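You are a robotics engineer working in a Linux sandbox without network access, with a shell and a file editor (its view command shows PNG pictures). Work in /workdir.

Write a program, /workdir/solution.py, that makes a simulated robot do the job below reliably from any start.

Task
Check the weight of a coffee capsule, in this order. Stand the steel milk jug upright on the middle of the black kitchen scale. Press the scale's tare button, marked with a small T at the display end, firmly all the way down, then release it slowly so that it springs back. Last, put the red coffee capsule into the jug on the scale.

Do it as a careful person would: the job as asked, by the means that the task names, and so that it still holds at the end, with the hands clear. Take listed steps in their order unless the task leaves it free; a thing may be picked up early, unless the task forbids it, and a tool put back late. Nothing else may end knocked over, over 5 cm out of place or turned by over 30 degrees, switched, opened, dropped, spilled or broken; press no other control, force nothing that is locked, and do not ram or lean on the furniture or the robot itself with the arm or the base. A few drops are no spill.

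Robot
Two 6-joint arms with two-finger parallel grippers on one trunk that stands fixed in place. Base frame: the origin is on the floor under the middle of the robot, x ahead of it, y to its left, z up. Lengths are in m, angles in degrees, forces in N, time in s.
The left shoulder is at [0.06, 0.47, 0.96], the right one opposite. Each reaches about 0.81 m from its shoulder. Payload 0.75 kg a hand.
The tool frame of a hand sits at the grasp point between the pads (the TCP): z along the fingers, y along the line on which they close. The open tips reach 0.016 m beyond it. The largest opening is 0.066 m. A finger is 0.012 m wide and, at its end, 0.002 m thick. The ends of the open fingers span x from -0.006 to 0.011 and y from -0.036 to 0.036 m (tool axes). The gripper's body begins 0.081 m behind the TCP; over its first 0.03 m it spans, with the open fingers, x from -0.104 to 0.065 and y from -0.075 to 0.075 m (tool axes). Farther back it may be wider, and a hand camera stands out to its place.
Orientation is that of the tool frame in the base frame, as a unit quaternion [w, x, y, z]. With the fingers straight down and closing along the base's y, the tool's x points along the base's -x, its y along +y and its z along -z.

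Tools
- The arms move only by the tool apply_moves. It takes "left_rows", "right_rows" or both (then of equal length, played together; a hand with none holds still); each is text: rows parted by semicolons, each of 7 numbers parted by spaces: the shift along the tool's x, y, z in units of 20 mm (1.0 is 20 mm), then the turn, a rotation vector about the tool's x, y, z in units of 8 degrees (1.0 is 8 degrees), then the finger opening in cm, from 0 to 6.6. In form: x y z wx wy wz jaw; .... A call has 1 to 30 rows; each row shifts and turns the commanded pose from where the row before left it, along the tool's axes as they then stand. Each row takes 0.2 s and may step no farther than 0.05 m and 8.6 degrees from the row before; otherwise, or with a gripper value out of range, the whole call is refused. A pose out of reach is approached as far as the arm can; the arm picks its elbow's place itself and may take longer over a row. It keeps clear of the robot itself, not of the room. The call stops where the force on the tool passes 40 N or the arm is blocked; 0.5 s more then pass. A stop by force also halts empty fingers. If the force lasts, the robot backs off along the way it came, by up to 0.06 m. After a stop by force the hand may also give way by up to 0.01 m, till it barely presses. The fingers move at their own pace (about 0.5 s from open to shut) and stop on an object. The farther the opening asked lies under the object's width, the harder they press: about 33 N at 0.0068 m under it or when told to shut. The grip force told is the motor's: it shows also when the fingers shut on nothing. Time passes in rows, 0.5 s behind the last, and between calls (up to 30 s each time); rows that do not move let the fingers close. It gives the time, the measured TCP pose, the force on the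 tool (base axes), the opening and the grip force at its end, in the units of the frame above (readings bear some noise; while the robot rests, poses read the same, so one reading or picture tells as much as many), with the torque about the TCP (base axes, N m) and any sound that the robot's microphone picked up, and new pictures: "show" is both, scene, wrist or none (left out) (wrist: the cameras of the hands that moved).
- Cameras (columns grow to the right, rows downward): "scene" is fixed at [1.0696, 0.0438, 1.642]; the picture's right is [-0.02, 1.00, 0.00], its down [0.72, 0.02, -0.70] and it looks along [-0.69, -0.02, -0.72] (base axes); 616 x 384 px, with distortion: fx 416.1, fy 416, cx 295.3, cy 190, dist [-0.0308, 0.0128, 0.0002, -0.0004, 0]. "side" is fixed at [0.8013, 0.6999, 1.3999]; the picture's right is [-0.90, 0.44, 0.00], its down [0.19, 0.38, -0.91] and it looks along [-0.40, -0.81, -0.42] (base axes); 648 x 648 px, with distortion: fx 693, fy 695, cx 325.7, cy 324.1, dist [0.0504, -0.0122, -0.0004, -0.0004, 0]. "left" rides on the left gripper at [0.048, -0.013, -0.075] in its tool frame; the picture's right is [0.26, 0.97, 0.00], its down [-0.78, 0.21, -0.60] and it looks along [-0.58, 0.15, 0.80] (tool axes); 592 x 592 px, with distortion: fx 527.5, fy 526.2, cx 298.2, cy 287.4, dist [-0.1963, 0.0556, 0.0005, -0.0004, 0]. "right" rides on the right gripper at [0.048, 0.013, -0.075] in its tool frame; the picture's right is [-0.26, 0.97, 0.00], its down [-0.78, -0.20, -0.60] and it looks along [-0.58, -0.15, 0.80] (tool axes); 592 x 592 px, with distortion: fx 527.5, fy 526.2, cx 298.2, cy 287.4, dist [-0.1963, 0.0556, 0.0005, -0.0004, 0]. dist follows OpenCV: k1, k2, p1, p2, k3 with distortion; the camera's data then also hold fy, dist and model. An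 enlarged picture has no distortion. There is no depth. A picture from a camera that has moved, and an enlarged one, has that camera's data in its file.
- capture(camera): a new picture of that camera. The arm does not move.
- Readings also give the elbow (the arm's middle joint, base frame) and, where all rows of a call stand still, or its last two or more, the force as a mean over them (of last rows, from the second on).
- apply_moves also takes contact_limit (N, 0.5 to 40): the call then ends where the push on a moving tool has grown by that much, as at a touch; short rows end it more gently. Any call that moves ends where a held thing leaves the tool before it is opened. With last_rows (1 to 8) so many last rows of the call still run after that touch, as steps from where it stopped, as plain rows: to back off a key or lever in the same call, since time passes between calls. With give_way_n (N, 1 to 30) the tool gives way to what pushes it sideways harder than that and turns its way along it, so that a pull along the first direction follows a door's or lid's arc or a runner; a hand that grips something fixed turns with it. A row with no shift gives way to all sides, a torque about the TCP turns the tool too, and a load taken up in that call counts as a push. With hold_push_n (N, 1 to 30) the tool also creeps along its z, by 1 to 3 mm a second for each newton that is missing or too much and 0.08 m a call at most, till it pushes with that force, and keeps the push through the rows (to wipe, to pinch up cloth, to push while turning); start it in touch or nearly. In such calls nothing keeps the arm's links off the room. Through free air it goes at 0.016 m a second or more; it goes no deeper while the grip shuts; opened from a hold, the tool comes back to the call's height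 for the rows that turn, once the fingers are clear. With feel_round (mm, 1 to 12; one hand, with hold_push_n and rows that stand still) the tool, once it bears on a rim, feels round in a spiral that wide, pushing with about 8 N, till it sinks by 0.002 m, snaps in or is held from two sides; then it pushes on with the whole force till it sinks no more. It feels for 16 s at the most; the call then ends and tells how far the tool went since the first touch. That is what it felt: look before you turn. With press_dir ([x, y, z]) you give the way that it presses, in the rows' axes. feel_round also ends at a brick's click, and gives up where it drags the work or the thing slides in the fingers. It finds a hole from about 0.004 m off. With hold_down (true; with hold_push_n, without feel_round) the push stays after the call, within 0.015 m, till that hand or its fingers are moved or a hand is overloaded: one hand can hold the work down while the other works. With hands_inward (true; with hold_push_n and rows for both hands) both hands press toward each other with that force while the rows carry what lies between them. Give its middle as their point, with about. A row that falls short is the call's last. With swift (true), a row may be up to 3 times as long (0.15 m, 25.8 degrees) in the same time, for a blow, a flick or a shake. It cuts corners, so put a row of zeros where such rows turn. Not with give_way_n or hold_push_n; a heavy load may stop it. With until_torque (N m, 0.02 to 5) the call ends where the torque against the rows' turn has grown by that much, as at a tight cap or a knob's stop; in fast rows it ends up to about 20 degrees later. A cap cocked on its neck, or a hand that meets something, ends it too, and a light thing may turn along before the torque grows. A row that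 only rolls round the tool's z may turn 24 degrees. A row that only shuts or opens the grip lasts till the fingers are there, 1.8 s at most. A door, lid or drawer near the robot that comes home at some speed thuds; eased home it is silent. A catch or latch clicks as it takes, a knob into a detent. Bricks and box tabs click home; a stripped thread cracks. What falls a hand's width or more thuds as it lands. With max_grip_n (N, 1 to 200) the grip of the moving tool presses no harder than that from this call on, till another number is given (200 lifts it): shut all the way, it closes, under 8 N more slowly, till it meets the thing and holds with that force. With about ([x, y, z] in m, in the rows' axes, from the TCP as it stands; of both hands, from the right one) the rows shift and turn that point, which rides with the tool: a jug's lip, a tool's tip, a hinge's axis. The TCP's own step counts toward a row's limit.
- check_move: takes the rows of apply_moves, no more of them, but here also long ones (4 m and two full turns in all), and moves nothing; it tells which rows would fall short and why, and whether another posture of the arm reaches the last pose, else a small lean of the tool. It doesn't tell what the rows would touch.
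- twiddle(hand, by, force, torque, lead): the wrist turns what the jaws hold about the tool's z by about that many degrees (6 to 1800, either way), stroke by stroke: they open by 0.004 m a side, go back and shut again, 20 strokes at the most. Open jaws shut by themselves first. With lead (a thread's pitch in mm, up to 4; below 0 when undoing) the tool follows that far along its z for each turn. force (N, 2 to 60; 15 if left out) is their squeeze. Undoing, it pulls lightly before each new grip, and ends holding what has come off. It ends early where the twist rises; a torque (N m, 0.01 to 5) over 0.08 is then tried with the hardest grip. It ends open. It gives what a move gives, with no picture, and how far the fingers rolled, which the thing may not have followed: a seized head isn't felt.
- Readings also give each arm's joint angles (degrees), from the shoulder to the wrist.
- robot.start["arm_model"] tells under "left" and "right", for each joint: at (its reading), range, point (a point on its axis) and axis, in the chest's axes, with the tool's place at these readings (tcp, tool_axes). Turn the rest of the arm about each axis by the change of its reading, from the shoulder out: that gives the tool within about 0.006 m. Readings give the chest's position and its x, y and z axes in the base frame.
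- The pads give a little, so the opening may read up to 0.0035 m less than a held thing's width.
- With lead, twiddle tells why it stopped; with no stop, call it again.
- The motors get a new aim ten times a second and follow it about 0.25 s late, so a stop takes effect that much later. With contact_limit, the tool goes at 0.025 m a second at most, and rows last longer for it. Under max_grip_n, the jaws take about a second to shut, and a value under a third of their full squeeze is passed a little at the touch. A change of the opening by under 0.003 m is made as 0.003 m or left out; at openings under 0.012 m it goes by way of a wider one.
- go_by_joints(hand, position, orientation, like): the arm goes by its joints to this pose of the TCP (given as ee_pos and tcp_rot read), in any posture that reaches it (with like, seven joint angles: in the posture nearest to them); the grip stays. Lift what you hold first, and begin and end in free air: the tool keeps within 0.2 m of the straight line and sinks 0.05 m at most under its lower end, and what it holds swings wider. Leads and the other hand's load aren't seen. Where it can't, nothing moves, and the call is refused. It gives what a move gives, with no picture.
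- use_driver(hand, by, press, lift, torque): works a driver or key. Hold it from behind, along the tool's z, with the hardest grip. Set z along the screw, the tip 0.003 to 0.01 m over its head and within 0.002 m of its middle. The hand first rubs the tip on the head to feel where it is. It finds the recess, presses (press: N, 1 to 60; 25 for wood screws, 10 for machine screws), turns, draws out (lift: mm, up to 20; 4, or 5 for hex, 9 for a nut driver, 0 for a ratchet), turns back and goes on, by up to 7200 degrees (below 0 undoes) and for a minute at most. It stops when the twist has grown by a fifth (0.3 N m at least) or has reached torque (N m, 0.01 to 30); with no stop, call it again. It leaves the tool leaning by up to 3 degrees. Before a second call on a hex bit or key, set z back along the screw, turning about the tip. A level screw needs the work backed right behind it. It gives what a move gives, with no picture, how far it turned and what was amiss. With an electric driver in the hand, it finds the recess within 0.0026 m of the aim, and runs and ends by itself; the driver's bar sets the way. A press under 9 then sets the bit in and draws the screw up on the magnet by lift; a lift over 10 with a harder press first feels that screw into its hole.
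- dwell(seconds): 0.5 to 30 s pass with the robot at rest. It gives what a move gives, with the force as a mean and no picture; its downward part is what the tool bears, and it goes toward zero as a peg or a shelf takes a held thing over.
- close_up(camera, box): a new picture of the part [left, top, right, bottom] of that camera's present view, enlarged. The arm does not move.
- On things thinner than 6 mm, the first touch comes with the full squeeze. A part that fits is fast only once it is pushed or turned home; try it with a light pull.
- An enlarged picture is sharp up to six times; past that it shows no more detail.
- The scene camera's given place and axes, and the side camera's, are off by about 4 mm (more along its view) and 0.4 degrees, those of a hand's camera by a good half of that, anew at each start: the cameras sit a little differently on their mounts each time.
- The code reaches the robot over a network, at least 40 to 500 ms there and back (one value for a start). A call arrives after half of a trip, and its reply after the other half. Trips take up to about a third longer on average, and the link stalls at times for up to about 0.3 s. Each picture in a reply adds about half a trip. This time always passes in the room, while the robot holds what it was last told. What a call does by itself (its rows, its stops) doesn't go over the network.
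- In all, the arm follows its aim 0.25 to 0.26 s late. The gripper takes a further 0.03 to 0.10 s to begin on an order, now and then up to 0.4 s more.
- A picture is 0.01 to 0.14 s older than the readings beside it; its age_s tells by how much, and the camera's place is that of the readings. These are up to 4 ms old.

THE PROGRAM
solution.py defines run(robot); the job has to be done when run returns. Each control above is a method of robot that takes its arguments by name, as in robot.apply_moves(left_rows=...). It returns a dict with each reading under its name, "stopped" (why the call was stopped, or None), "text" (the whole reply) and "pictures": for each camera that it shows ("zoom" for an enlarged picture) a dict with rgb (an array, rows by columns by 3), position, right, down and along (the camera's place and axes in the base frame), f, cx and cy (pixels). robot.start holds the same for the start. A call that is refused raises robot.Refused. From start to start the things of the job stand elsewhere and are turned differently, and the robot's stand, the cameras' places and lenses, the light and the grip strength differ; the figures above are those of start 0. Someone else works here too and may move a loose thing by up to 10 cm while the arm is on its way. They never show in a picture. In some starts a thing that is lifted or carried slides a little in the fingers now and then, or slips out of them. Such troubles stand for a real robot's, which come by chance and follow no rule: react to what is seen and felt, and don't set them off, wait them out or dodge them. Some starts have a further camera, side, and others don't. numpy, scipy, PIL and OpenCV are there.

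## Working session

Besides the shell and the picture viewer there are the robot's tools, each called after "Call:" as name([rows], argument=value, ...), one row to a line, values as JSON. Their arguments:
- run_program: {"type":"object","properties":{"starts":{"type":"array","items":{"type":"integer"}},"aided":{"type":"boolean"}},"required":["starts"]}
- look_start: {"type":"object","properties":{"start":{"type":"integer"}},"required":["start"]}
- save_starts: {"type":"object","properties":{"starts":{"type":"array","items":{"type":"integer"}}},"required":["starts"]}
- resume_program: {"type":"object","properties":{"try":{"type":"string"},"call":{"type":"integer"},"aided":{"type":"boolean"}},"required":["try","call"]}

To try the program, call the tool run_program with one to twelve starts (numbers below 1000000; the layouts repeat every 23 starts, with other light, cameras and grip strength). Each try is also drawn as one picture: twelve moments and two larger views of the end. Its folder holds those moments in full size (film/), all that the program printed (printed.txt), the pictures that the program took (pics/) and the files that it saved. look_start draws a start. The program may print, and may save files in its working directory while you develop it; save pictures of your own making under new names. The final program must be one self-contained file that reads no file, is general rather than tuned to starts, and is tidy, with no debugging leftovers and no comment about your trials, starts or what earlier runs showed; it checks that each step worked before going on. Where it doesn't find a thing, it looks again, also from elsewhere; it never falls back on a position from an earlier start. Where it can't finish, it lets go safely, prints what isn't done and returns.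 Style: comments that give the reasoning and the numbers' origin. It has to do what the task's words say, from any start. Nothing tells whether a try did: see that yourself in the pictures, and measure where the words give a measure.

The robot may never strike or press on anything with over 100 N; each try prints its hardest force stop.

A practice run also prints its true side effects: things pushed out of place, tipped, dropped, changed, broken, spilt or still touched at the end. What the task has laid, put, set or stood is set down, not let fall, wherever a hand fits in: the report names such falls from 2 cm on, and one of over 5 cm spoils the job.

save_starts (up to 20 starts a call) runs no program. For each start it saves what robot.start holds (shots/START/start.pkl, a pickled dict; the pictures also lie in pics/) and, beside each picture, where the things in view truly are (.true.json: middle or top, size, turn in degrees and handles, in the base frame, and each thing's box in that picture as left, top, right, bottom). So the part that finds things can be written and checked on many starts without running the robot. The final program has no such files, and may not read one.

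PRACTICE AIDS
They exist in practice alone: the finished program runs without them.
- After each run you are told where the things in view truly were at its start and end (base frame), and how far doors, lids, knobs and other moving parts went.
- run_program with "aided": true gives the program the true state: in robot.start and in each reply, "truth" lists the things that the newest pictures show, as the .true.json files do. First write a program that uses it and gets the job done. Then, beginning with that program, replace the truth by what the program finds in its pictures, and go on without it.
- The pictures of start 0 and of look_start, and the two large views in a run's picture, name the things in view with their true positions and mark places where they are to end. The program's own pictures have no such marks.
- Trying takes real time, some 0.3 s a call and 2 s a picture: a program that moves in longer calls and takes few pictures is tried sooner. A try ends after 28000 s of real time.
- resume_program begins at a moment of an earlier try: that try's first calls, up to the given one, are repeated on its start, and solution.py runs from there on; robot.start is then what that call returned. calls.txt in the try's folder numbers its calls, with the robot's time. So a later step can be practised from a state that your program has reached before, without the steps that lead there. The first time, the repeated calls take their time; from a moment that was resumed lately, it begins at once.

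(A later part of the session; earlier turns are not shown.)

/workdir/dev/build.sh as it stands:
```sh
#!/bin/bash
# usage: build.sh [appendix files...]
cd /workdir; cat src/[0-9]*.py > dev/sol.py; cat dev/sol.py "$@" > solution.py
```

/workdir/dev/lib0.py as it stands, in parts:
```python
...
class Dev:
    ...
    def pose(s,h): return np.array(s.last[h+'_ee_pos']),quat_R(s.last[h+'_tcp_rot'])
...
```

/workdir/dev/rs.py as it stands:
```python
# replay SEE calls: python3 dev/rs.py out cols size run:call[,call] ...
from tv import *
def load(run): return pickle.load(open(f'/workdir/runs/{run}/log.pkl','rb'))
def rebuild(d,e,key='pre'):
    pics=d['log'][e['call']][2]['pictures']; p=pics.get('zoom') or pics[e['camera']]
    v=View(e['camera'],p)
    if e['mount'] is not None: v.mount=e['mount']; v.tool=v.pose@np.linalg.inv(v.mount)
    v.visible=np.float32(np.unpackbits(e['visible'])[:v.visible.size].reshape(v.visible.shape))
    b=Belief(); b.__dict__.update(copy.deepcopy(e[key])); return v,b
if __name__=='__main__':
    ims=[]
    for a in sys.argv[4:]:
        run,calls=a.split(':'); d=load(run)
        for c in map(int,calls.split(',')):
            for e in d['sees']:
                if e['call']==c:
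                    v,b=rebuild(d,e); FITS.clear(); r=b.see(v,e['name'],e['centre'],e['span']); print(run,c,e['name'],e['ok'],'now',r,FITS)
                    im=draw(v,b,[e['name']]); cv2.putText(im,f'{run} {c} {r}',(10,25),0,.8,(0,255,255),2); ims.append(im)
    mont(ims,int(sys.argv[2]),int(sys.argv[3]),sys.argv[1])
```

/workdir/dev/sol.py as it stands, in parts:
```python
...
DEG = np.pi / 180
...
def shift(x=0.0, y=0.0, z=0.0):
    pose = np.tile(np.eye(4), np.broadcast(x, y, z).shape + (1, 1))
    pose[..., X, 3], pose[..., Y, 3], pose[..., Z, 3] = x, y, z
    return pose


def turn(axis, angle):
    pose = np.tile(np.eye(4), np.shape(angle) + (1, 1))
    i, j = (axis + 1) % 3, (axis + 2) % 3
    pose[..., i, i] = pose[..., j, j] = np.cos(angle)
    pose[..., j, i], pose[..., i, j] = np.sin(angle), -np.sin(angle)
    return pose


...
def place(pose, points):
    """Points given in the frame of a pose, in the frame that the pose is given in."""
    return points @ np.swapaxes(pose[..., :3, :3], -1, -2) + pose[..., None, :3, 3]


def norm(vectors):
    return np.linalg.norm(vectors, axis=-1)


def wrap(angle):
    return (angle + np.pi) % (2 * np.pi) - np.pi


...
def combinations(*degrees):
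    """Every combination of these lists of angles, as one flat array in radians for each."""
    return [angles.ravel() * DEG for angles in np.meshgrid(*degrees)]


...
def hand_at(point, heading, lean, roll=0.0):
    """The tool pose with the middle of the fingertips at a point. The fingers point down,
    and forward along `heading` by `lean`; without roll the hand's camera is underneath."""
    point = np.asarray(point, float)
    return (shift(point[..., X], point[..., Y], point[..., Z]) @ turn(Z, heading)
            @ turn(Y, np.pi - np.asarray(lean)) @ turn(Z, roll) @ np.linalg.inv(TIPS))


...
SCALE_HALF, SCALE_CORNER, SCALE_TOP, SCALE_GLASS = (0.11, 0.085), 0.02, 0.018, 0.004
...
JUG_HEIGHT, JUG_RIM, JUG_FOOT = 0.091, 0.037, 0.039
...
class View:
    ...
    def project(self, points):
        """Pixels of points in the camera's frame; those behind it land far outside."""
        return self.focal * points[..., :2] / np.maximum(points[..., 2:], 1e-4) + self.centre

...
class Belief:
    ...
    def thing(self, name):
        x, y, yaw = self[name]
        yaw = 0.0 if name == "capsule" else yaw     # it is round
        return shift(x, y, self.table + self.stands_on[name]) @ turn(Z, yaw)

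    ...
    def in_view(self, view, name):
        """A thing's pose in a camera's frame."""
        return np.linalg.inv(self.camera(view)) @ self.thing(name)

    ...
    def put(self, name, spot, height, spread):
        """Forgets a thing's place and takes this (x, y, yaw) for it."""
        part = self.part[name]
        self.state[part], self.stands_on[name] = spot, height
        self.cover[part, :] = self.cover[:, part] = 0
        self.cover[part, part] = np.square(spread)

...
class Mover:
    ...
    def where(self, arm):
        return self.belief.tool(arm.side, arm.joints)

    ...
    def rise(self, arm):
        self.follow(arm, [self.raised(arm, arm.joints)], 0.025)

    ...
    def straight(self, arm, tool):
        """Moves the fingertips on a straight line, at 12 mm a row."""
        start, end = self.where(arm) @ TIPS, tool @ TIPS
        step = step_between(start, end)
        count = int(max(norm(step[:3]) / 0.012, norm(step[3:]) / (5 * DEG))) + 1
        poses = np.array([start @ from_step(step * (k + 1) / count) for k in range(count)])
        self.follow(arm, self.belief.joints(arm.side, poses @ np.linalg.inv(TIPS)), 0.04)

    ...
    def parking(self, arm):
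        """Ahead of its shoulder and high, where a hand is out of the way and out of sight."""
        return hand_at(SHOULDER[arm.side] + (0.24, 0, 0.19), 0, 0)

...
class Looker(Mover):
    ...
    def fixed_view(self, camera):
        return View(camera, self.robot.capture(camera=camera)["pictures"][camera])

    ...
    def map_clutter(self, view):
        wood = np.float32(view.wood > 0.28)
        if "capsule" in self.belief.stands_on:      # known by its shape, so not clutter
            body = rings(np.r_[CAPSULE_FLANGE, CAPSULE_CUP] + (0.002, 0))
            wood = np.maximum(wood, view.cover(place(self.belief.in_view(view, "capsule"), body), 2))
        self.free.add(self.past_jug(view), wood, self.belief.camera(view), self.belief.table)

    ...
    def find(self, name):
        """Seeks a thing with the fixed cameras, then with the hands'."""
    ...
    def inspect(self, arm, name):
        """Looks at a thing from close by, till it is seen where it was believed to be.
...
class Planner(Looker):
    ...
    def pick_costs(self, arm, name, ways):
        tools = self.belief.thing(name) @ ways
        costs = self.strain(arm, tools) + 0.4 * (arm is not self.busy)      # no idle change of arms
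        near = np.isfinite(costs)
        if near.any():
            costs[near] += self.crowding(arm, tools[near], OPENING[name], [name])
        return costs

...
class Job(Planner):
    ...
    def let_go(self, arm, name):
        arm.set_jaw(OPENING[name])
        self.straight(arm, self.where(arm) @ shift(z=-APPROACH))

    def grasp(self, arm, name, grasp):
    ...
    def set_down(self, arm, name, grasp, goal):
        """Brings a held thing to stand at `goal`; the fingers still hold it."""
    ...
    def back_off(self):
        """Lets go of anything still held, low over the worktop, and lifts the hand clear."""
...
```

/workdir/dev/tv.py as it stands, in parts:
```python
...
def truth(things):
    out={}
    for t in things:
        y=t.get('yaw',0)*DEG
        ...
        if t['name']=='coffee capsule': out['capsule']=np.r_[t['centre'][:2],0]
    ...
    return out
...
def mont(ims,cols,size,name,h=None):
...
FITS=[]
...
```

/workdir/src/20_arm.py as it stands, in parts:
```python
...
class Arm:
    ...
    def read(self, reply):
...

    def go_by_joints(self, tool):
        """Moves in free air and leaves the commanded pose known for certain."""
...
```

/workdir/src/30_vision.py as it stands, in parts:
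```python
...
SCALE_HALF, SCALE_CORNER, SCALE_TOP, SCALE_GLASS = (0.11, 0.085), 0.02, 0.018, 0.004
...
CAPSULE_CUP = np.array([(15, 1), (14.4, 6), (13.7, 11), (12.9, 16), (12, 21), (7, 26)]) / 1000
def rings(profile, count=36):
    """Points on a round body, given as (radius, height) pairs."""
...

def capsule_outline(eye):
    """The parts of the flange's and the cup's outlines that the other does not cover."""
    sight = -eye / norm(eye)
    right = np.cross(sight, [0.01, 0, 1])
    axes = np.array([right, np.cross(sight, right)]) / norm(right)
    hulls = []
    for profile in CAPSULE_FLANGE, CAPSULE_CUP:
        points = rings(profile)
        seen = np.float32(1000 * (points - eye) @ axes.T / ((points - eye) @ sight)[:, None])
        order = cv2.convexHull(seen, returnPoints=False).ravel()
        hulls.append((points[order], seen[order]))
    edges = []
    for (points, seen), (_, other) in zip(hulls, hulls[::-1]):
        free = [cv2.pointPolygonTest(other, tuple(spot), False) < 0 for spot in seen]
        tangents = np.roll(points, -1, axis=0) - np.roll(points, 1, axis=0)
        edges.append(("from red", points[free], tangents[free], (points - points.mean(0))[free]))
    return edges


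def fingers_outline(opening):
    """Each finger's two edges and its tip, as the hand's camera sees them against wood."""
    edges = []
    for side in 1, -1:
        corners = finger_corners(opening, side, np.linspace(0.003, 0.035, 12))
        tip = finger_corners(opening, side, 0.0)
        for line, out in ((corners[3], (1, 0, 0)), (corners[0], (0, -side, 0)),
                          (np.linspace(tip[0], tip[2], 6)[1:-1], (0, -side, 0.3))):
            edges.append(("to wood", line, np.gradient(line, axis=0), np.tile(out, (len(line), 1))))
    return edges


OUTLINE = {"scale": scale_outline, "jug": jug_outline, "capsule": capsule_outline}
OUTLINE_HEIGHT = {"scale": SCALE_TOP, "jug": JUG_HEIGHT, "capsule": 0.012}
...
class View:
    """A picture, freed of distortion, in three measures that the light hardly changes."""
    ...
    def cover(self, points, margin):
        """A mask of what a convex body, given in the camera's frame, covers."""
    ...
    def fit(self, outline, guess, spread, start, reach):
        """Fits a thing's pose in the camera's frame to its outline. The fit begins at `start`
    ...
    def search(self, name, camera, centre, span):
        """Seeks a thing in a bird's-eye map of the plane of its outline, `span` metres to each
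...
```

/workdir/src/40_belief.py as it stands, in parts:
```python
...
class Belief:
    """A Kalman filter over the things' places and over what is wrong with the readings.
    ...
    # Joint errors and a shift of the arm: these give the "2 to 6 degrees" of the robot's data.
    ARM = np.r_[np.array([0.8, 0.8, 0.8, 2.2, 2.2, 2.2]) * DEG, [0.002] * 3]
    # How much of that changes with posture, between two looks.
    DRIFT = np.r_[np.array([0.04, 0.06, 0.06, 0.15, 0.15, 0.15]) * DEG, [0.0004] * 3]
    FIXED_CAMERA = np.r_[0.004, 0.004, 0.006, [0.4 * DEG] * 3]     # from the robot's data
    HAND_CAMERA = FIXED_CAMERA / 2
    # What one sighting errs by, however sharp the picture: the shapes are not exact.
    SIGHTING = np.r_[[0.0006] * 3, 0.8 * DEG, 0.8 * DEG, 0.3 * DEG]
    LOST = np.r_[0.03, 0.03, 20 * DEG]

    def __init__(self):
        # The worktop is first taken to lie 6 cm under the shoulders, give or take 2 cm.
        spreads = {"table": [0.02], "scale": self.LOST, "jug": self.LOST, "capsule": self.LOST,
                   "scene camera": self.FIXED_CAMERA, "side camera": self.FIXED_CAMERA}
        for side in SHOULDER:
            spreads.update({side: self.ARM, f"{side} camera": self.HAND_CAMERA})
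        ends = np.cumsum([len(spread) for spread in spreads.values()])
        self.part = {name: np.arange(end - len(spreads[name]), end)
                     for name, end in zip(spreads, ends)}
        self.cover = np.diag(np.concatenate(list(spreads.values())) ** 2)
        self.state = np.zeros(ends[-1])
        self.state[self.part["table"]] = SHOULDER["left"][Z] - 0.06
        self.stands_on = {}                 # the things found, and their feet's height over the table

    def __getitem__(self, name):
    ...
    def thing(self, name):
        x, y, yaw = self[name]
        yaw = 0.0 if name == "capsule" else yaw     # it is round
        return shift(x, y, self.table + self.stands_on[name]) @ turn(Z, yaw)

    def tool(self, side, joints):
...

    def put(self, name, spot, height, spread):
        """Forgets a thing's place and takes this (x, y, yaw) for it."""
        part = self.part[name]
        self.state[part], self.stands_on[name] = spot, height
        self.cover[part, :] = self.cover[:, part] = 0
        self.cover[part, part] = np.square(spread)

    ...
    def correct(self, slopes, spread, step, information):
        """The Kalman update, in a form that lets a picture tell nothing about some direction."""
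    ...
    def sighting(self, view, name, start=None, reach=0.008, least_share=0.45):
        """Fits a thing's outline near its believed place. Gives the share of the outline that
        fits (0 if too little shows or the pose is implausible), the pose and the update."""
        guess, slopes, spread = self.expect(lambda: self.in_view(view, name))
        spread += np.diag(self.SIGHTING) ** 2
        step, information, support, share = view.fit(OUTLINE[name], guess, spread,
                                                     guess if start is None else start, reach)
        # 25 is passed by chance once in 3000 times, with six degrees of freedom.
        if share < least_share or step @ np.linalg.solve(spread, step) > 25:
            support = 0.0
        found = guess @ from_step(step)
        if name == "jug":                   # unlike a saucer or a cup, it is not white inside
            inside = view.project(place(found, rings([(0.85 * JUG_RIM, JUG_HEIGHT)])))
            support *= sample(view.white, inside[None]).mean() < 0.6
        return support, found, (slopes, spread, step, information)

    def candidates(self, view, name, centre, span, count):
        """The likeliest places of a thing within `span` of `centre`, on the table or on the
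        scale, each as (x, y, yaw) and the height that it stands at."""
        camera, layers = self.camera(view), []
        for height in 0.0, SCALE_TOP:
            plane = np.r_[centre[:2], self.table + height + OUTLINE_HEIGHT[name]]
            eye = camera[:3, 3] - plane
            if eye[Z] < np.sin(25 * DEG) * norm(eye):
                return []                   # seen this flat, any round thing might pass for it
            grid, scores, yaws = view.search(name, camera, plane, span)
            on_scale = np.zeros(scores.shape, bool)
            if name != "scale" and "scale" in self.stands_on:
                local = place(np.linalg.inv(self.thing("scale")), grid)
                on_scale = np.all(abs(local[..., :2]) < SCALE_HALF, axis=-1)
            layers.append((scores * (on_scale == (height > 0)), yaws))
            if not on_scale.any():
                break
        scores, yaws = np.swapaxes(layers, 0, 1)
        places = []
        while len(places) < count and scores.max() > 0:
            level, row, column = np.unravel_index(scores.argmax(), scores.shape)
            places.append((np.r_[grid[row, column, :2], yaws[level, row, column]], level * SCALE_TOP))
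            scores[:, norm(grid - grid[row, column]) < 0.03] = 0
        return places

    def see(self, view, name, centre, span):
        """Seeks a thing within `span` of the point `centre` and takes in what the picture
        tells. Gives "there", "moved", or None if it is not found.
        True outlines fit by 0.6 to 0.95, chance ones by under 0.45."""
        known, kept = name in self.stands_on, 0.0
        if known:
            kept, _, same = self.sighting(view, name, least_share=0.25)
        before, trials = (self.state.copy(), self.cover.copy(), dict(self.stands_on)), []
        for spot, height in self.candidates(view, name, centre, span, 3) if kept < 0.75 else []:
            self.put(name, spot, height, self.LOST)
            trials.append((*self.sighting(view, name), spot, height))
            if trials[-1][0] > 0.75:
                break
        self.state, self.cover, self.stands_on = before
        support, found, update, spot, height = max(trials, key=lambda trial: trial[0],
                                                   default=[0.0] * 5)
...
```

```bash
cd /workdir; cat > dev/a_pinch.py <<'E'

def pinch(lean, depth, off):
    azimuth, heading = combinations(np.outer((1, -1), np.arange(50, 131, 10)).ravel(), (90, -90))
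    tips = np.stack(np.broadcast_arrays(JUG_RIM - 0.001 - .3 * off ** 2 / JUG_RIM * 0, off * np.sign(heading), JUG_HEIGHT - depth), axis=-1)
    return turn(Z, azimuth) @ hand_at(tips, heading, lean * DEG)
def work(s):
    for arm in s.arms.values(): arm.go_by_joints(s.parking(arm))
    for n in 'scale', 'jug', 'capsule': s.find(n)
    for camera in s.fixed_views: s.map_clutter(s.fixed_view(camera))
    arm = s.arms['right']
    for lean, depth, off in TESTS:
      try:
        s.inspect(arm, 'jug')
        ways = pinch(lean, depth / 1000, off / 1000); c = s.pick_costs(arm, 'jug', ways); g = ways[c.argmin()]
        s.grasp(arm, 'jug', g); o = arm.opening; origin = s.belief.thing('jug'); del s.belief.stands_on['jug']
        def tr():
            s.robot.capture(camera='scene'); t = SPY[0].truth; return np.r_[t['jug'][:2] * 1000, t['jug'][2] / DEG, t['jugzt'][0] * 1000 - 945, t['jugzt'][1]]
        t0 = SPY[0].truth['jug'] * (1000, 1000, 1 / DEG); t1 = tr()
        s.straight(arm, shift(z=.05) @ origin @ g); t2 = tr(); o2 = arm.opening; dz = (s.where(arm) - origin @ g)[2, 3] * 1000
        s.robot.capture(camera='right')
        s.set_down(arm, 'jug', g, origin); s.let_go(arm, 'jug'); s.rise(arm); t3 = tr()
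        print(lean, depth, off, f'c{c.min():.1f} open {o*1000:.1f} {o2*1000:.1f} closing', t1 - np.r_[t0, 0, 0], f'lifted {dz:.0f}', t2[3:], 'end', (t3[:3] - t0))
      except Trouble as e:
        print(lean, depth, off, e); s.back_off()
        if 'jug' not in s.belief.stands_on: s.find('jug')
Job.work = work
TESTS = [(0,18,0),(0,28,0),(15,25,5),(30,18,5),(30,24,9),(40,18,8),(40,18,13),(45,15,9),(45,18,9),(45,18,14),(50,15,11),(50,18,16),(55,14,14),(45,22,16)]
E
dev/build.sh dev/dbg.py dev/a_pinch.py
```

```text
(no output)
```

Call:
run_program(starts=[14,7], aided=true)

```text
start 14: the program ran to its end; ended at 337 s after 295 calls; force stops 0; side effects: none; picture: runs/017_start14/film.png
truly, at the start (base frame, m): milk pitcher middle [0.428, -0.113, 0.945], turned -17.0 degrees; kitchen scale pan top [0.628, 0.084, 0.918], turned -90.0 degrees; kitchen scale tare button middle [0.524, 0.029, 0.919], slid to -0.0 (shut 0.0, open 0.002); coffee capsule middle [0.627, -0.051, 0.913], turned -116.0 degrees; kitchen scale middle [0.61, 0.084, 0.909], turned -90.0 degrees
truly, at the end (base frame, m): milk pitcher middle [0.485, -0.045, 0.95], turned -90.0 degrees; kitchen scale pan top [0.628, 0.084, 0.918], turned -90.0 degrees; kitchen scale tare button middle [0.524, 0.029, 0.919], slid to -0.0 (shut 0.0, open 0.002); coffee capsule middle [0.627, -0.051, 0.913], turned -116.0 degrees; teaspoon middle [0.62, -0.48, 0.907], turned -6.0 degrees
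truly, parts that move: kitchen scale tare button slides from 0 (shut) to 2 (open) mm: -0 at the start, -0 to -0 on the way, -0 at the end
0 18 0 c0.0 open 2.9 2.9 closing [0. 0. 0. 1. 1.] lifted 49 [48.  4.] end [ 1.1  0.3 -1. ]
0 28 0 c0.0 open 3.8 3.8 closing [0. 0. 0. 1. 2.] lifted 47 [50.  2.] end [-2.  2.  0.]
15 25 5 c0.0 open 3.5 3.5 closing [0. 0. 0. 1. 1.] lifted 45 [45.  1.] end [-2.  1.  0.]
30 18 5 c0.0 open 4.3 4.3 closing [0. 0. 0. 1. 0.] lifted 47 [48.  1.] end [ 0. -1.  0.]
30 24 9 c0.0 open 4.3 3.2 closing [0. 0. 0. 1. 2.] lifted 46 [49.  5.] end [ 6.4  2.4 -9. ]
40 18 8 c0.0 open 5.8 5.5 closing [0. 0. 0. 1. 1.] lifted 44 [46.  1.] end [ 0.2  1.3 -1. ]
40 18 13 c0.0 open 5.5 3.8 closing [0. 0. 0. 1. 1.] lifted 47 [47.  6.] end [-2.1 11.  -9. ]
45 15 9 c0.0 open 5.8 4.1 closing [0. 0. 0. 1. 1.] lifted 45 [41. 10.] end [ 5.5 15.5  7. ]
45 18 9 c0.0 open 6.4 6.1 closing [0. 0. 0. 1. 1.] lifted 44 [43.  2.] end [ 1.4  2.5 -2. ]
45 18 14 c0.0 open 5.8 4.1 closing [0. 0. 0. 1. 0.] lifted 44 [39.  6.] end [ 4.1  8.7 -9. ]
50 15 11 c0.0 open 7.0 3.8 closing [0. 0. 0. 1. 0.] lifted 45 [41. 12.] end [  3.7  16.8 -18. ]
50 18 16 c0.0 open 7.8 4.3 closing [0. 0. 0. 1. 1.] lifted 44 [39. 10.] end [  9.5  17.  -12. ]
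55 14 14 c0.0 open 7.2 4.1 closing [0. 0. 0. 1. 2.] lifted 45 [40. 10.] end [ 11.    5.3 -10. ]
45 22 16 the jug is not where it was thought to be
Not done: the jug is not on the middle of the scale; the scale is not tared; the capsule is not in the jug.

start 7: the program ran to its end; ended at 374 s after 274 calls; force stops 0; side effects: none; picture: runs/017_start7/film.png
truly, at the start (base frame, m): milk pitcher middle [0.362, -0.122, 0.945], turned 136.0 degrees; kitchen scale pan top [0.628, 0.117, 0.918], turned -90.0 degrees; kitchen scale tare button middle [0.524, 0.062, 0.919], slid to -0.0 (shut 0.0, open 0.002); coffee capsule middle [0.45, 0.063, 0.913], turned 159.0 degrees; teaspoon middle [0.62, -0.38, 0.907], turned -6.0 degrees
truly, at the end (base frame, m): milk pitcher middle [0.443, -0.15, 0.945], turned -7.0 degrees; kitchen scale pan top [0.628, 0.117, 0.918], turned -90.0 degrees; kitchen scale tare button middle [0.524, 0.062, 0.919], slid to -0.0 (shut 0.0, open 0.002); coffee capsule middle [0.45, 0.063, 0.913], turned 159.0 degrees; teaspoon middle [0.62, -0.38, 0.907], turned -6.0 degrees
truly, parts that move: kitchen scale tare button slides from 0 (shut) to 2 (open) mm: -0 at the start, -0 to -0 on the way, -0 at the end
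0 18 0 c0.0 open 4.2 4.2 closing [0. 0. 0. 1. 2.] lifted 48 [50.  1.] end [-2.2 -1.2 -1. ]
0 28 0 c0.0 open 3.7 3.7 closing [0. 0. 0. 2. 3.] lifted 49 [51.  3.] end [ 5.8 -0.2 -1. ]
15 25 5 c0.0 open 3.4 3.4 closing [0. 0. 0. 2. 5.] lifted 48 [51.  5.] end [ 4.7 -1.2 -1. ]
30 18 5 c0.0 open 3.7 3.7 closing [ 0.  0. -0.  2.  2.] lifted 46 [47.  2.] end [ 1.7  0.9 -1. ]
30 24 9 c0.0 open 3.6 3.4 closing [0. 0. 0. 3. 4.] lifted 48 [51.  5.] end [5.9 1.3 3. ]
40 18 8 c0.0 open 5.6 5.6 closing [0. 0. 0. 1. 2.] lifted 46 [45.  2.] end [ 3.7 -2.1 -1. ]
40 18 13 c0.0 open 5.1 2.1 closing [0. 0. 0. 1. 2.] lifted 47 [25.  9.] end [  3.7  -4.7 -11. ]
45 15 9 c0.0 open 5.3 5.1 closing [0. 0. 0. 1. 1.] lifted 47 [44.  4.] end [-1. -2.  0.]
45 18 9 c0.0 open 6.0 4.2 closing [0. 0. 0. 1. 2.] lifted 48 [45.  8.] end [  1.8  -8.4 -14. ]
45 18 14 c0.0 open 6.1 2.2 closing [0. 0. 0. 1. 1.] lifted 49 [21. 13.] end [  2.8  -1.4 -18. ]
50 15 11 c0.0 open 7.0 4.3 closing [0. 0. 0. 2. 2.] lifted 48 [48.  9.] end [ -3.6   9.3 -14. ]
50 18 16 c0.0 open 8.1 6.1 closing [0. 0. 0. 1. 1.] lifted 46 [45.  7.] end [  1.    5.8 -16. ]
55 14 14 c0.0 open 8.5 4.0 closing [0. 0. 0. 1. 1.] lifted 47 [46. 11.] end [ 12.   20.9 -25. ]
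45 22 16 the right arm stopped in row 5 (right hand): the held thing left the tool; the commanded pose is now the measured one
Not done: the jug is not on the middle of the scale; the scale is not tared; the capsule is not in the jug.
```

```bash
cd /workdir; mkdir -p dev/src_old2; cp src/*.py dev/src_old2/; cd dev; cat > x3.py <<'E'
from rs import *
import glob
ims=[]
for run in ['015_start2','015_start3','015_start5','015_start7','015_start9','015_start12','017_start14','016_start15']:
    d=load(run); js=[e for e in d['sees'] if e['name']=='jug' and 'jug' in e['truth']]
    pick=[js[0],js[1],js[-1]] if run!='017_start14' else js[-3:]
    for e in pick:
        v,b=rebuild(d,e,'post'); t=e['truth']['jug']
        b.put('jug',t,SCALE_TOP if e['truth']['jugzt'][0]>.955 else 0,b.LOST)
        c=v.project(place(b.in_view(v,'jug'),np.array([[0.01,0,.055]])))[0]; r=v.focal*.085/norm(b.in_view(v,'jug')[:3,3]+0)*1.15
        M=np.array([[130/r,0,130-c[0]*130/r],[0,130/r,130-c[1]*130/r]])
        ims.append(cv2.warpAffine(np.uint8(v.rgb),M,(260,260),flags=cv2.INTER_AREA))
mont(ims,6,260,'m0.png')
E
python3 x3.py
```

```text
(no output)
```

View /workdir/dev/m0.png

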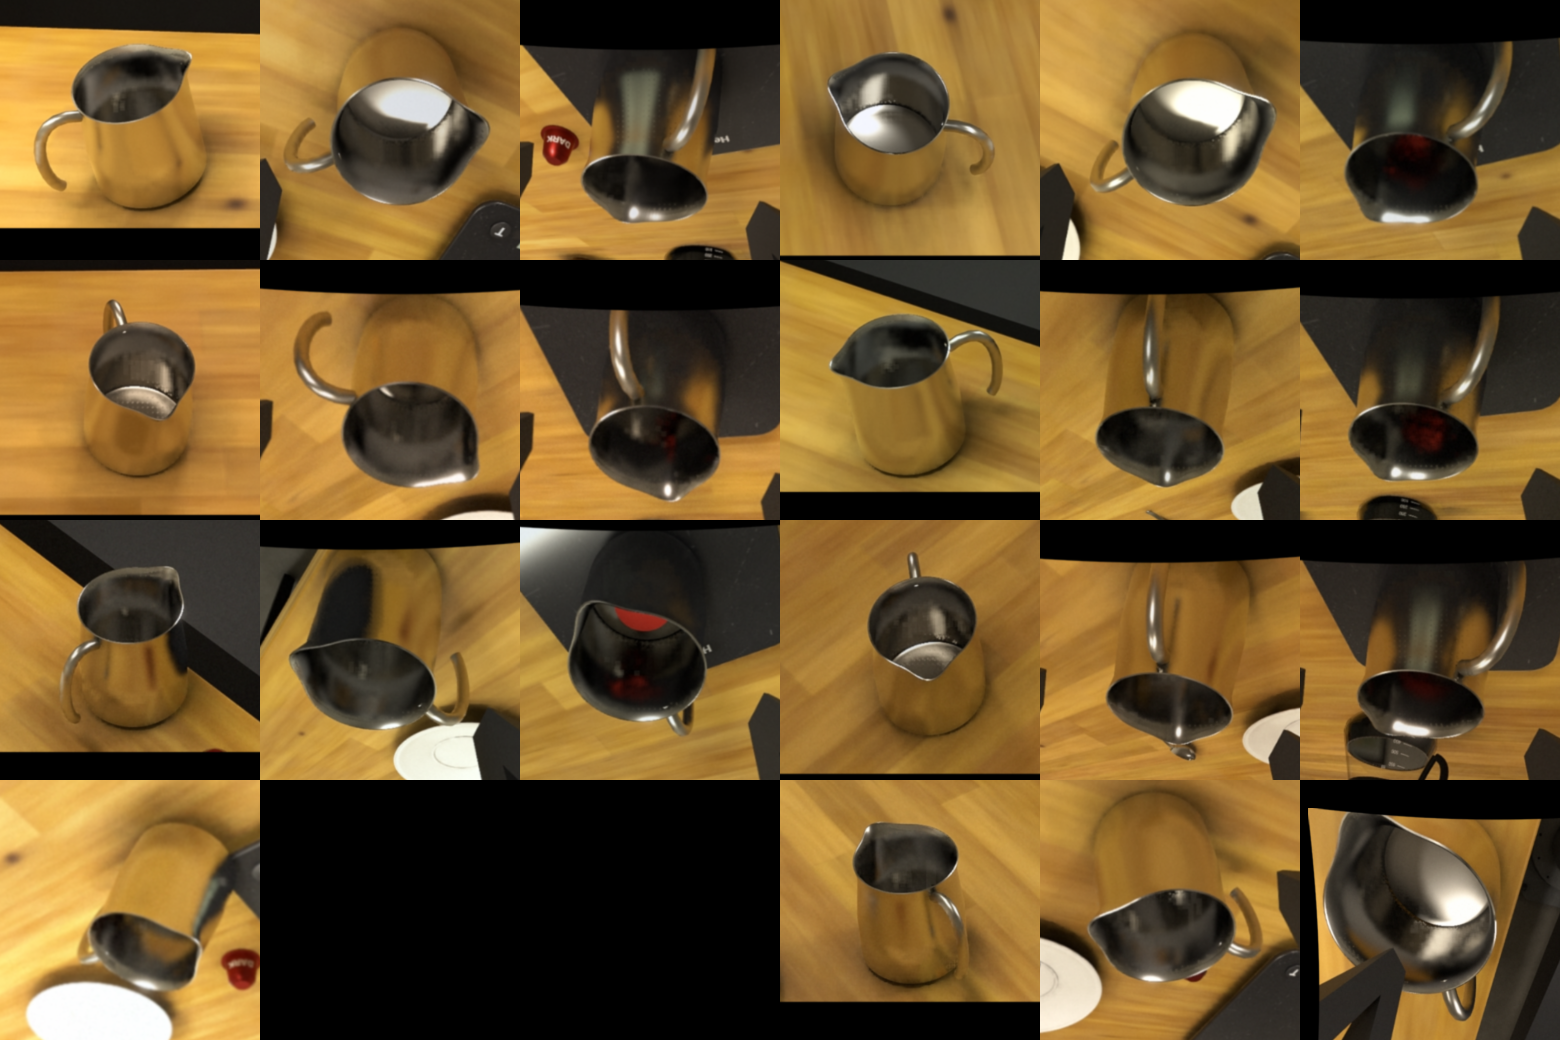

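```bash
cd /workdir; python3 - <<'E'
def sub(f,a,b):
    s=open(f).read(); assert s.count(a)==1,(f,a,s.count(a)); open(f,'w').write(s.replace(a,b))
f='src/30_vision.py'
sub(f,'''def capsule_outline(eye):
    """The parts''','''def capsule_outline(eye, attitude=np.eye(4)):
    """The parts''')
sub(f,"        points = rings(profile)\n","        points = place(attitude, rings(profile))\n")
sub(f,'''def fingers_outline(opening):''','''def lying_capsule_outline(eye):
    """On the edges of flange and cup, the axis dips by 17.6 degrees toward x and the cup's
    middle is 13.8 mm up."""
    return capsule_outline(eye, shift(z=0.0138) @ turn(Y, 107.6 * DEG) @ shift(z=-0.013))


def upturned_capsule_outline(eye):
    return capsule_outline(eye, shift(z=CAPSULE_CUP[-1, 1]) @ turn(Y, np.pi))


def fingers_outline(opening):''')
f='src/40_belief.py'
s=open(f).read()
s=s.replace('''    LOST = np.r_[0.03, 0.03, 20 * DEG]
''','''    # A thing's place is x, y, yaw, its foot's height over the table, and two tilts. When first
    # found, it rests flat, or after a fall perhaps askew on the edge of something 2 cm high.
    FLAT = np.r_[0.03, 0.03, 20 * DEG, 0, 0, 0]
    ASKEW = np.r_[0.03, 0.03, 20 * DEG, 0.008, 10 * DEG, 10 * DEG]
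''')
s=s.replace('"scale": self.LOST, "jug": self.LOST, "capsule": self.LOST,','"scale": self.FLAT, "jug": self.FLAT, "capsule": self.FLAT,')
s=s.replace('''        self.stands_on = {}                 # the things found, and their feet's height over the table
''','''        self.found = {}                     # the things found, each with its outline as it rests
''')
s=s.replace('''        x, y, yaw = self[name]
        yaw = 0.0 if name == "capsule" else yaw     # it is round
        return shift(x, y, self.table + self.stands_on[name]) @ turn(Z, yaw)
''','''        x, y, yaw, height, *tilt = self[name]
        return shift(x, y, self.table + height) @ turn(X, tilt[X]) @ turn(Y, tilt[Y]) @ turn(Z, yaw)

    def on_scale(self, name):
        """Whether a thing rests flat on the scale."""
        return abs(self[name][3] - SCALE_TOP) < 0.005 and norm(self[name][4:]) < 5 * DEG
''')
s=s.replace('''    def put(self, name, spot, height, spread):
        """Forgets a thing's place and takes this (x, y, yaw) for it."""
        part = self.part[name]
        self.state[part], self.stands_on[name] = spot, height
''','''    def put(self, name, spot, spread, outline):
        """Forgets a thing's place and takes this (x, y, yaw, height) for it."""
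        part = self.part[name]
        self.state[part], self.found[name] = [*spot, 0, 0], outline
''')
s=s.replace('view.fit(OUTLINE[name], guess','view.fit(self.found[name], guess')
a=s.index('    def candidates(')
s=s[:a]+'''    def candidates(self, view, name, centre, span, count):
        """The likeliest places of a thing within `span` of `centre`, on the table or on the
        scale, each as (x, y, yaw, height)."""
        camera, layers = self.camera(view), []
        for height in 0.0, SCALE_TOP:
            plane = np.r_[centre[:2], self.table + height + OUTLINE_HEIGHT[name]]
            grid, scores, yaws = view.search(name, camera, plane, span)
            # Seen flatter than 25 degrees, any round thing might pass for it.
            eye = camera[:3, 3] - grid
            scores = scores * (eye[..., Z] > np.sin(25 * DEG) * norm(eye))
            on_scale = np.zeros(scores.shape, bool)
            if name != "scale" and "scale" in self.found:
                local = place(np.linalg.inv(self.thing("scale")), grid)
                on_scale = np.all(abs(local[..., :2]) < SCALE_HALF, axis=-1)
            layers.append((scores * (on_scale == (height > 0)), yaws))
            if not on_scale.any():
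                break
        scores, yaws = np.swapaxes(layers, 0, 1)
        spots = []
        while len(spots) < count and scores.max() > 0:
            level, row, column = np.unravel_index(scores.argmax(), scores.shape)
            spots.append(np.r_[grid[row, column, :2], yaws[level, row, column], level * SCALE_TOP])
            scores[:, norm(grid - grid[row, column]) < 0.03] = 0
        return spots

    def guesses(self, name, spots):
        """The ways that a thing may rest at these spots, the usual first. Each comes with a
        handicap, since a fit with more freedom matches more by chance."""
        for spot in spots:
            yield 0.0, spot, self.FLAT, OUTLINE[name]
        for spot in spots[:2]:
            if name == "capsule":
                yield 0.05, spot, self.FLAT, upturned_capsule_outline
                for yaw in np.arange(0, 360, 45) * DEG:
                    yield 0.05, spot + (0, 0, yaw, 0), self.FLAT, lying_capsule_outline
                    yield 0.15, spot + (0, 0, yaw, 0), self.ASKEW, lying_capsule_outline
            if name != "scale":
                yield 0.15, np.r_[spot[:3], SCALE_TOP / 2], self.ASKEW, OUTLINE[name]

    def see(self, view, name, centre, span):
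        """Seeks a thing within `span` of the point `centre` and takes in what the picture
        tells. Gives "there", "moved", or None if it is not found.
        True outlines fit by 0.6 to 0.95, chance ones by under 0.5."""
        known, kept = name in self.found, 0.0
        if known:
            kept, _, same = self.sighting(view, name, least_share=0.25)
        before, best = (self.state.copy(), self.cover.copy(), dict(self.found)), [0.0] * 4
        spots = self.candidates(view, name, centre, span, 3) if kept < 0.75 else []
        for handicap, *guess in self.guesses(name, spots):
            self.put(name, *guess)
            support, found, update = self.sighting(view, name)
            if support - handicap > best[0]:
                best = support - handicap, found, update, guess
            if best[0] > 0.75:
                break
        self.state, self.cover, self.found = before
        support, found, update, guess = best
        if known and support > kept:
            # The thing may only seem out of place because the camera is not where it is read.
            again, _, better = self.sighting(view, name, found, 0.002)
            if again > kept:
                kept, same = again, better
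        if kept > max(support - 0.1, 0.55):
            self.correct(*same)
            return "there"
        if support < 0.55:
            return None
        self.put(name, *guess)
        self.correct(*update)
        return "moved"
'''
open(f,'w').write(s)
E
cat > dev/reg.py <<'E'
# regression over recorded sightings: python3 reg.py name  -> table of supports and errors
from tv import *
import glob,os
def conv(D):
    b=Belief()
    if 'found' in D:
        D=dict(D); D['found']={k:globals()[v] if isinstance(v,str) else v for k,v in D['found'].items()}; b.__dict__.update(copy.deepcopy(D)); return b
    i_new=np.concatenate([b.part[k][:len(D['part'][k])] for k in D['part']]); i_old=np.concatenate([D['part'][k] for k in D['part']])
    b.cover[:]=0; b.state[i_new]=D['state'][i_old]; b.cover[np.ix_(i_new,i_new)]=D['cover'][np.ix_(i_old,i_old)]
    for k,h in D['stands_on'].items(): b.state[b.part[k][3]]=h; b.found[k]=OUTLINE[k]
    return b
def view_of(e):
    v=View(e['camera'],e['pic'])
    if e['mount'] is not None: v.mount=e['mount']; v.tool=v.pose@np.linalg.inv(v.mount)
    v.visible=np.float32(np.unpackbits(e['visible'])[:v.visible.size].reshape(v.visible.shape)); return v
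def records(run):
    d=pickle.load(open(f'/workdir/runs/{run}/log.pkl','rb'))
    for e in d['sees']:
        pics=d['log'][e['call']][2]['pictures']; e['pic']=pics.get('zoom') or pics[e['camera']]; e['run']=run
    return d['sees']
E
cat > dev/mkset.py <<'E'
from reg import *
S=[]; rng=np.random.default_rng(0)
for r in sorted(os.listdir('/workdir/runs')):
    if r[:3] not in ('013','015','016','017') or not os.path.exists(f'/workdir/runs/{r}/log.pkl'): continue
    es=[e for e in records(r) if e['name']=='jug' and 'jug' in e['truth']]
    pos=[e for e in es if norm(e['truth']['jug'][:2]-e['centre'][:2])<.06 and e['truth']['jugzt'][1]<30]
    neg=[e for e in es if e['ok']!='there' and (norm(e['truth']['jug'][:2]-e['centre'][:2])>e['span']*1.5+.05)]
    if r[:3] in('016','017'): pos=pos[:2]+list(rng.choice(pos,3))+pos[-2:]
    for e in pos: e['kind']='pos'
    neg=neg[:14]
    for e in neg: e['kind']='neg'
    S+=pos+neg
print(len(S), sum(e['kind']=='pos' for e in S)); pickle.dump(S,open('jugset.pkl','wb'))
E
cat > dev/r_jug.py <<'E'
from reg import *
from multiprocessing import Pool
S=pickle.load(open('jugset.pkl','rb'))
def one(i):
    e=S[i]; v=view_of(e); b=conv(e['pre']); b.found.pop('jug',None); FITS.clear()
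    r=b.see(v,'jug',e['centre'],e['span']); t=e['truth']['jug']
    er=np.r_[(b['jug'][:2]-t[:2])*1000,wrap(b['jug'][2]-t[2])/DEG,norm(b['jug'][4:])/DEG]
    return i,r,max([f[0] for f in FITS],default=0),er,list(FITS)
if __name__=='__main__':
    cv2.setNumThreads(1)
    R=Pool(2).map(one,range(len(S))); bad=[]
    for grp in 'fixed','wrist wood','wrist scale','neg':
        sup=[];nb=0
        for i,r,s,er,F in R:
            e=S[i]; g='neg' if e['kind']=='neg' else 'fixed' if e['mount'] is None else 'wrist scale' if e['truth']['jugzt'][0]>.955 else 'wrist wood'
            if g!=grp: continue
            sup.append(s)
            if (g=='neg' and r) or (g!='neg' and (not r or norm(er[:2])>14 or abs(er[2])>8 or abs(er[3]-e['truth']['jugzt'][1])>5)):
                nb+=1; bad.append(i)
                if len(sys.argv)>1: print('  ',i,e['run'],e['call'],e['camera'],r,er if r else '',e['truth']['jugzt'],F[:5])
        print(grp,len(sup),'bad',nb,'pct',np.percentile(sup,[0,5,25,50,75,95,100]))
E
dev/build.sh; cd dev; python3 mkset.py; time OMP_NUM_THREADS=1 python3 r_jug.py v
```

```text
195 151
   17 013_start6 6 scene moved [  0.98 -14.12  -1.29   0.  ] (0.945, 0) [(0.88, 1.0)]
   22 013_start6 64 scene None  (0.963, 0) [(0.2, 1.0), (0.17, 1.0), (0.08, 1.0), (0.3, 1.0), (0.17, 1.0)]
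   30 013_start8 61 scene None  (0.963, 0) [(0.16, 0.99), (0.23, 1.0), (0.16, 1.0), (0.24, 1.0), (0.23, 1.0)]
   35 015_start1 6 scene None  (0.945, 0) [(0.17, 1.0), (0.15, 1.0), (0.17, 1.0), (0.47, 1.0), (0.19, 1.0)]
   43 015_start10 6 scene moved [-10.71  -2.41 110.56   0.  ] (0.945, 0) [(0.64, 1.0), (0.12, 1.0), (0.14, 1.0), (0.69, 1.0), (0.24, 1.0)]
   49 015_start10 67 scene None  (0.963, 0) [(0.28, 1.0), (0.28, 0.84), (0.21, 1.0), (0.41, 1.0), (0.32, 0.92)]
   66 015_start12 75 scene None  (0.963, 0) [(0.14, 1.0), (0.32, 0.94), (0.24, 0.98), (0.2, 1.0), (0.38, 0.95)]
   84 015_start3 101 scene None  (0.963, 0) [(0.33, 0.79), (0.22, 1.0), (0.3, 1.0), (0.42, 0.88), (0.28, 1.0)]
   101 015_start5 73 scene None  (0.963, 0) [(0.15, 1.0), (0.18, 1.0), (0.14, 1.0), (0.15, 1.0), (0.23, 1.0)]
   113 015_start7 109 scene None  (0.963, 0) [(0.24, 1.0), (0.18, 1.0), (0.24, 1.0), (0.24, 1.0), (0.14, 1.0)]
   120 015_start9 62 scene None  (0.963, 0) [(0.14, 1.0), (0.17, 1.0), (0.17, 0.92), (0.29, 1.0), (0.18, 1.0)]
   170 016_start16 70 scene None  (0.963, 0) [(0.31, 1.0), (0.21, 1.0), (0.24, 1.0), (0.25, 1.0), (0.14, 1.0)]
   173 016_start16 70 scene None  (0.963, 0) [(0.31, 1.0), (0.21, 1.0), (0.24, 1.0), (0.25, 1.0), (0.14, 1.0)]
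fixed 40 bad 13 pct [0.23 0.24 0.46 0.81 0.86 0.91 0.94]
   27 013_start8 17 left None  (0.945, 0) [(0.13, 0.67), (0.0, 0.0), (0.0, 0.0), (0.33, 0.75), (0.33, 0.47)]
   46 015_start10 19 left moved [-8.33 -0.92  8.15  0.  ] (0.945, 0) [(0.69, 1.0), (0.16, 1.0), (0.07, 0.92), (0.25, 1.0), (0.36, 1.0)]
   52 015_start11 15 left moved [-2.23  3.07 16.5   0.  ] (0.945, 0) [(0.71, 1.0), (0.08, 0.92), (0.12, 0.94), (0.69, 1.0), (0.07, 1.0)]
   53 015_start11 17 left moved [  -4.54    2.87 -147.98    0.  ] (0.945, 0) [(0.58, 1.0), (0.12, 0.91), (0.21, 0.54), (0.32, 1.0), (0.13, 0.88)]
   62 015_start12 16 left None  (0.945, 0) [(0.2, 0.78), (0.27, 0.5), (0.18, 0.47), (0.22, 0.82), (0.21, 0.5)]
   75 015_start2 42 left None  (0.945, 0) [(0.1, 0.88), (0.25, 0.8), (0.13, 0.52), (0.16, 0.8), (0.14, 0.69)]
   98 015_start5 26 left moved [  5.23   3.2  148.71   0.  ] (0.945, 0) [(0.61, 0.69), (0.29, 0.53), (0.07, 1.0), (0.12, 0.8), (0.28, 0.52)]
   116 015_start9 14 left moved [ -3.17  -2.2  122.94   0.  ] (0.945, 0) [(0.62, 1.0), (0.07, 0.93), (0.11, 1.0), (0.61, 1.0), (0.08, 1.0)]
   124 016_start0 492 right None  (0.945, 0) [(0.33, 0.44), (0.07, 1.0), (0.08, 0.6), (0.23, 0.38), (0.07, 1.0)]
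   128 016_start0 582 right None  (0.945, 0) [(0.23, 0.63), (0.0, 0.0), (0.09, 0.88), (0.18, 0.49), (0.0, 0.0)]
   140 016_start11 127 right moved [  5.12  -3.57 -21.19   0.  ] (0.945, 0) [(0.7, 0.48), (0.09, 1.0), (0.1, 1.0), (0.71, 0.46), (0.1, 1.0)]
   150 016_start13 610 left moved [-0.38  2.21 13.99  0.  ] (0.945, 0) [(0.79, 0.75)]
   177 017_start14 170 right None  (0.945, 0) [(0.07, 0.96), (0.15, 0.53), (0.08, 0.95), (0.12, 0.98), (0.26, 0.45)]
   178 017_start14 269 right None  (0.95, 17) [(0.45, 1.0), (0.4, 1.0), (0.2, 1.0), (0.55, 1.0), (0.22, 1.0)]
   181 017_start14 288 left None  (0.95, 17) [(0.29, 1.0), (0.14, 1.0), (0.23, 1.0), (0.3, 1.0), (0.18, 1.0)]
   190 017_start7 226 right None  (0.945, 0) [(0.07, 0.77), (0.12, 0.54), (0.13, 0.53), (0.11, 0.84), (0.19, 0.66)]
   191 017_start7 187 right None  (0.945, 0) [(0.53, 0.67), (0.13, 0.91), (0.09, 0.62), (0.48, 0.59), (0.13, 0.9)]
   193 017_start7 264 right None  (0.945, 0) [(0.19, 0.51), (0.04, 0.77), (0.23, 0.62), (0.6, 0.45), (0.05, 0.95)]
wrist wood 69 bad 18 pct [0.19 0.26 0.71 0.86 0.9  0.94 0.95]
   28 013_start8 31 left moved [ 7.3   5.16 10.04  0.  ] (0.963, 0) [(0.6, 1.0), (0.2, 0.81), (0.16, 1.0), (0.33, 1.0), (0.22, 0.8)]
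   32 013_start8 108 left moved [ 7.75  4.65 10.14  0.  ] (0.963, 0) [(0.6, 1.0), (0.19, 0.86), (0.14, 1.0), (0.55, 1.0), (0.2, 0.83)]
   33 013_start8 144 left moved [ 7.43  5.31 10.13  0.  ] (0.963, 0) [(0.57, 1.0), (0.21, 0.84), (0.12, 1.0), (0.38, 1.0), (0.21, 0.82)]
   82 015_start3 50 left moved [-1.7   0.72 -9.11  0.  ] (0.963, 0) [(0.63, 1.0), (0.13, 0.79), (0.05, 0.96), (0.64, 1.0), (0.14, 0.74)]
   83 015_start3 89 left moved [-1.87 -1.76 -9.12  0.  ] (0.963, 0) [(0.59, 1.0), (0.12, 0.77), (0.19, 0.77), (0.56, 1.0), (0.07, 0.79)]
   85 015_start3 113 left moved [-1.26 -1.64 -9.19  0.  ] (0.963, 0) [(0.63, 1.0), (0.14, 0.75), (0.25, 0.62), (0.63, 1.0), (0.08, 0.73)]
   89 015_start4 31 left None  (0.963, 0) [(0.46, 1.0), (0.05, 1.0), (0.11, 0.99), (0.47, 1.0), (0.06, 1.0)]
   90 015_start4 50 left None  (0.963, 0) [(0.48, 1.0), (0.06, 0.9), (0.14, 0.99), (0.69, 1.0), (0.08, 0.92)]
   110 015_start7 62 left None  (0.963, 0) [(0.23, 0.76), (0.32, 0.45), (0.19, 0.93), (0.19, 0.71), (0.18, 0.47)]
wrist scale 42 bad 9 pct [0.32 0.57 0.69 0.74 0.83 0.9  0.91]
neg 44 bad 0 pct [0.13 0.16 0.2  0.23 0.28 0.37 0.45]
real	0m39.422s
user	1m13.616s
sys	0m2.211s
```

```bash
cd /workdir/dev; cat > v_jug.py <<'E'
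from reg import *
S=pickle.load(open('jugset.pkl','rb')); ims=[]
for i in map(int,sys.argv[1:]):
    e=S[i]; v=view_of(e); b=conv(e['post']); t=e['truth']['jug']
    b2=conv(e['pre']); b2.found.pop('jug',None); FITS.clear(); r=b2.see(v,'jug',e['centre'],e['span'])
    b.put('jug',[*t,SCALE_TOP if e['truth']['jugzt'][0]>.955 else 0],b.FLAT,jug_outline)
    c=v.project(place(b.in_view(v,'jug'),np.array([[0.01,0,.06]])))[0]; R=v.focal*.085/norm(b.in_view(v,'jug')[:3,3]+0)*1.15; H=150
    M=np.array([[H/R,0,H-c[0]*H/R],[0,H/R,H-c[1]*H/R]])
    im=cv2.warpAffine(np.uint8(v.rgb*(.6+.4*v.visible[...,None])),M,(2*H,2*H),flags=cv2.INTER_LINEAR)
    if r:
        T=b2.in_view(v,'jug')
        for ed in b2.found['jug'](np.linalg.inv(T)[:3,3]):
            for u in v.project(place(T,ed[1]))@M[:,:2].T+M[:,2]: cv2.circle(im,tuple(int(a) for a in np.round(u*8)),7,(0,255,0),-1,shift=3)
    cv2.putText(im,f'{i} {max(FITS)[0] if FITS else 0}',(4,18),0,.6,(0,255,255),2); ims.append(im)
mont(ims,5,300,'m0.png')
E
python3 v_jug.py 22 30 49 66 101 43 27 53 62 75 98 116 124 178 181 28 82 89 110 191
```

```text
(no output)
```

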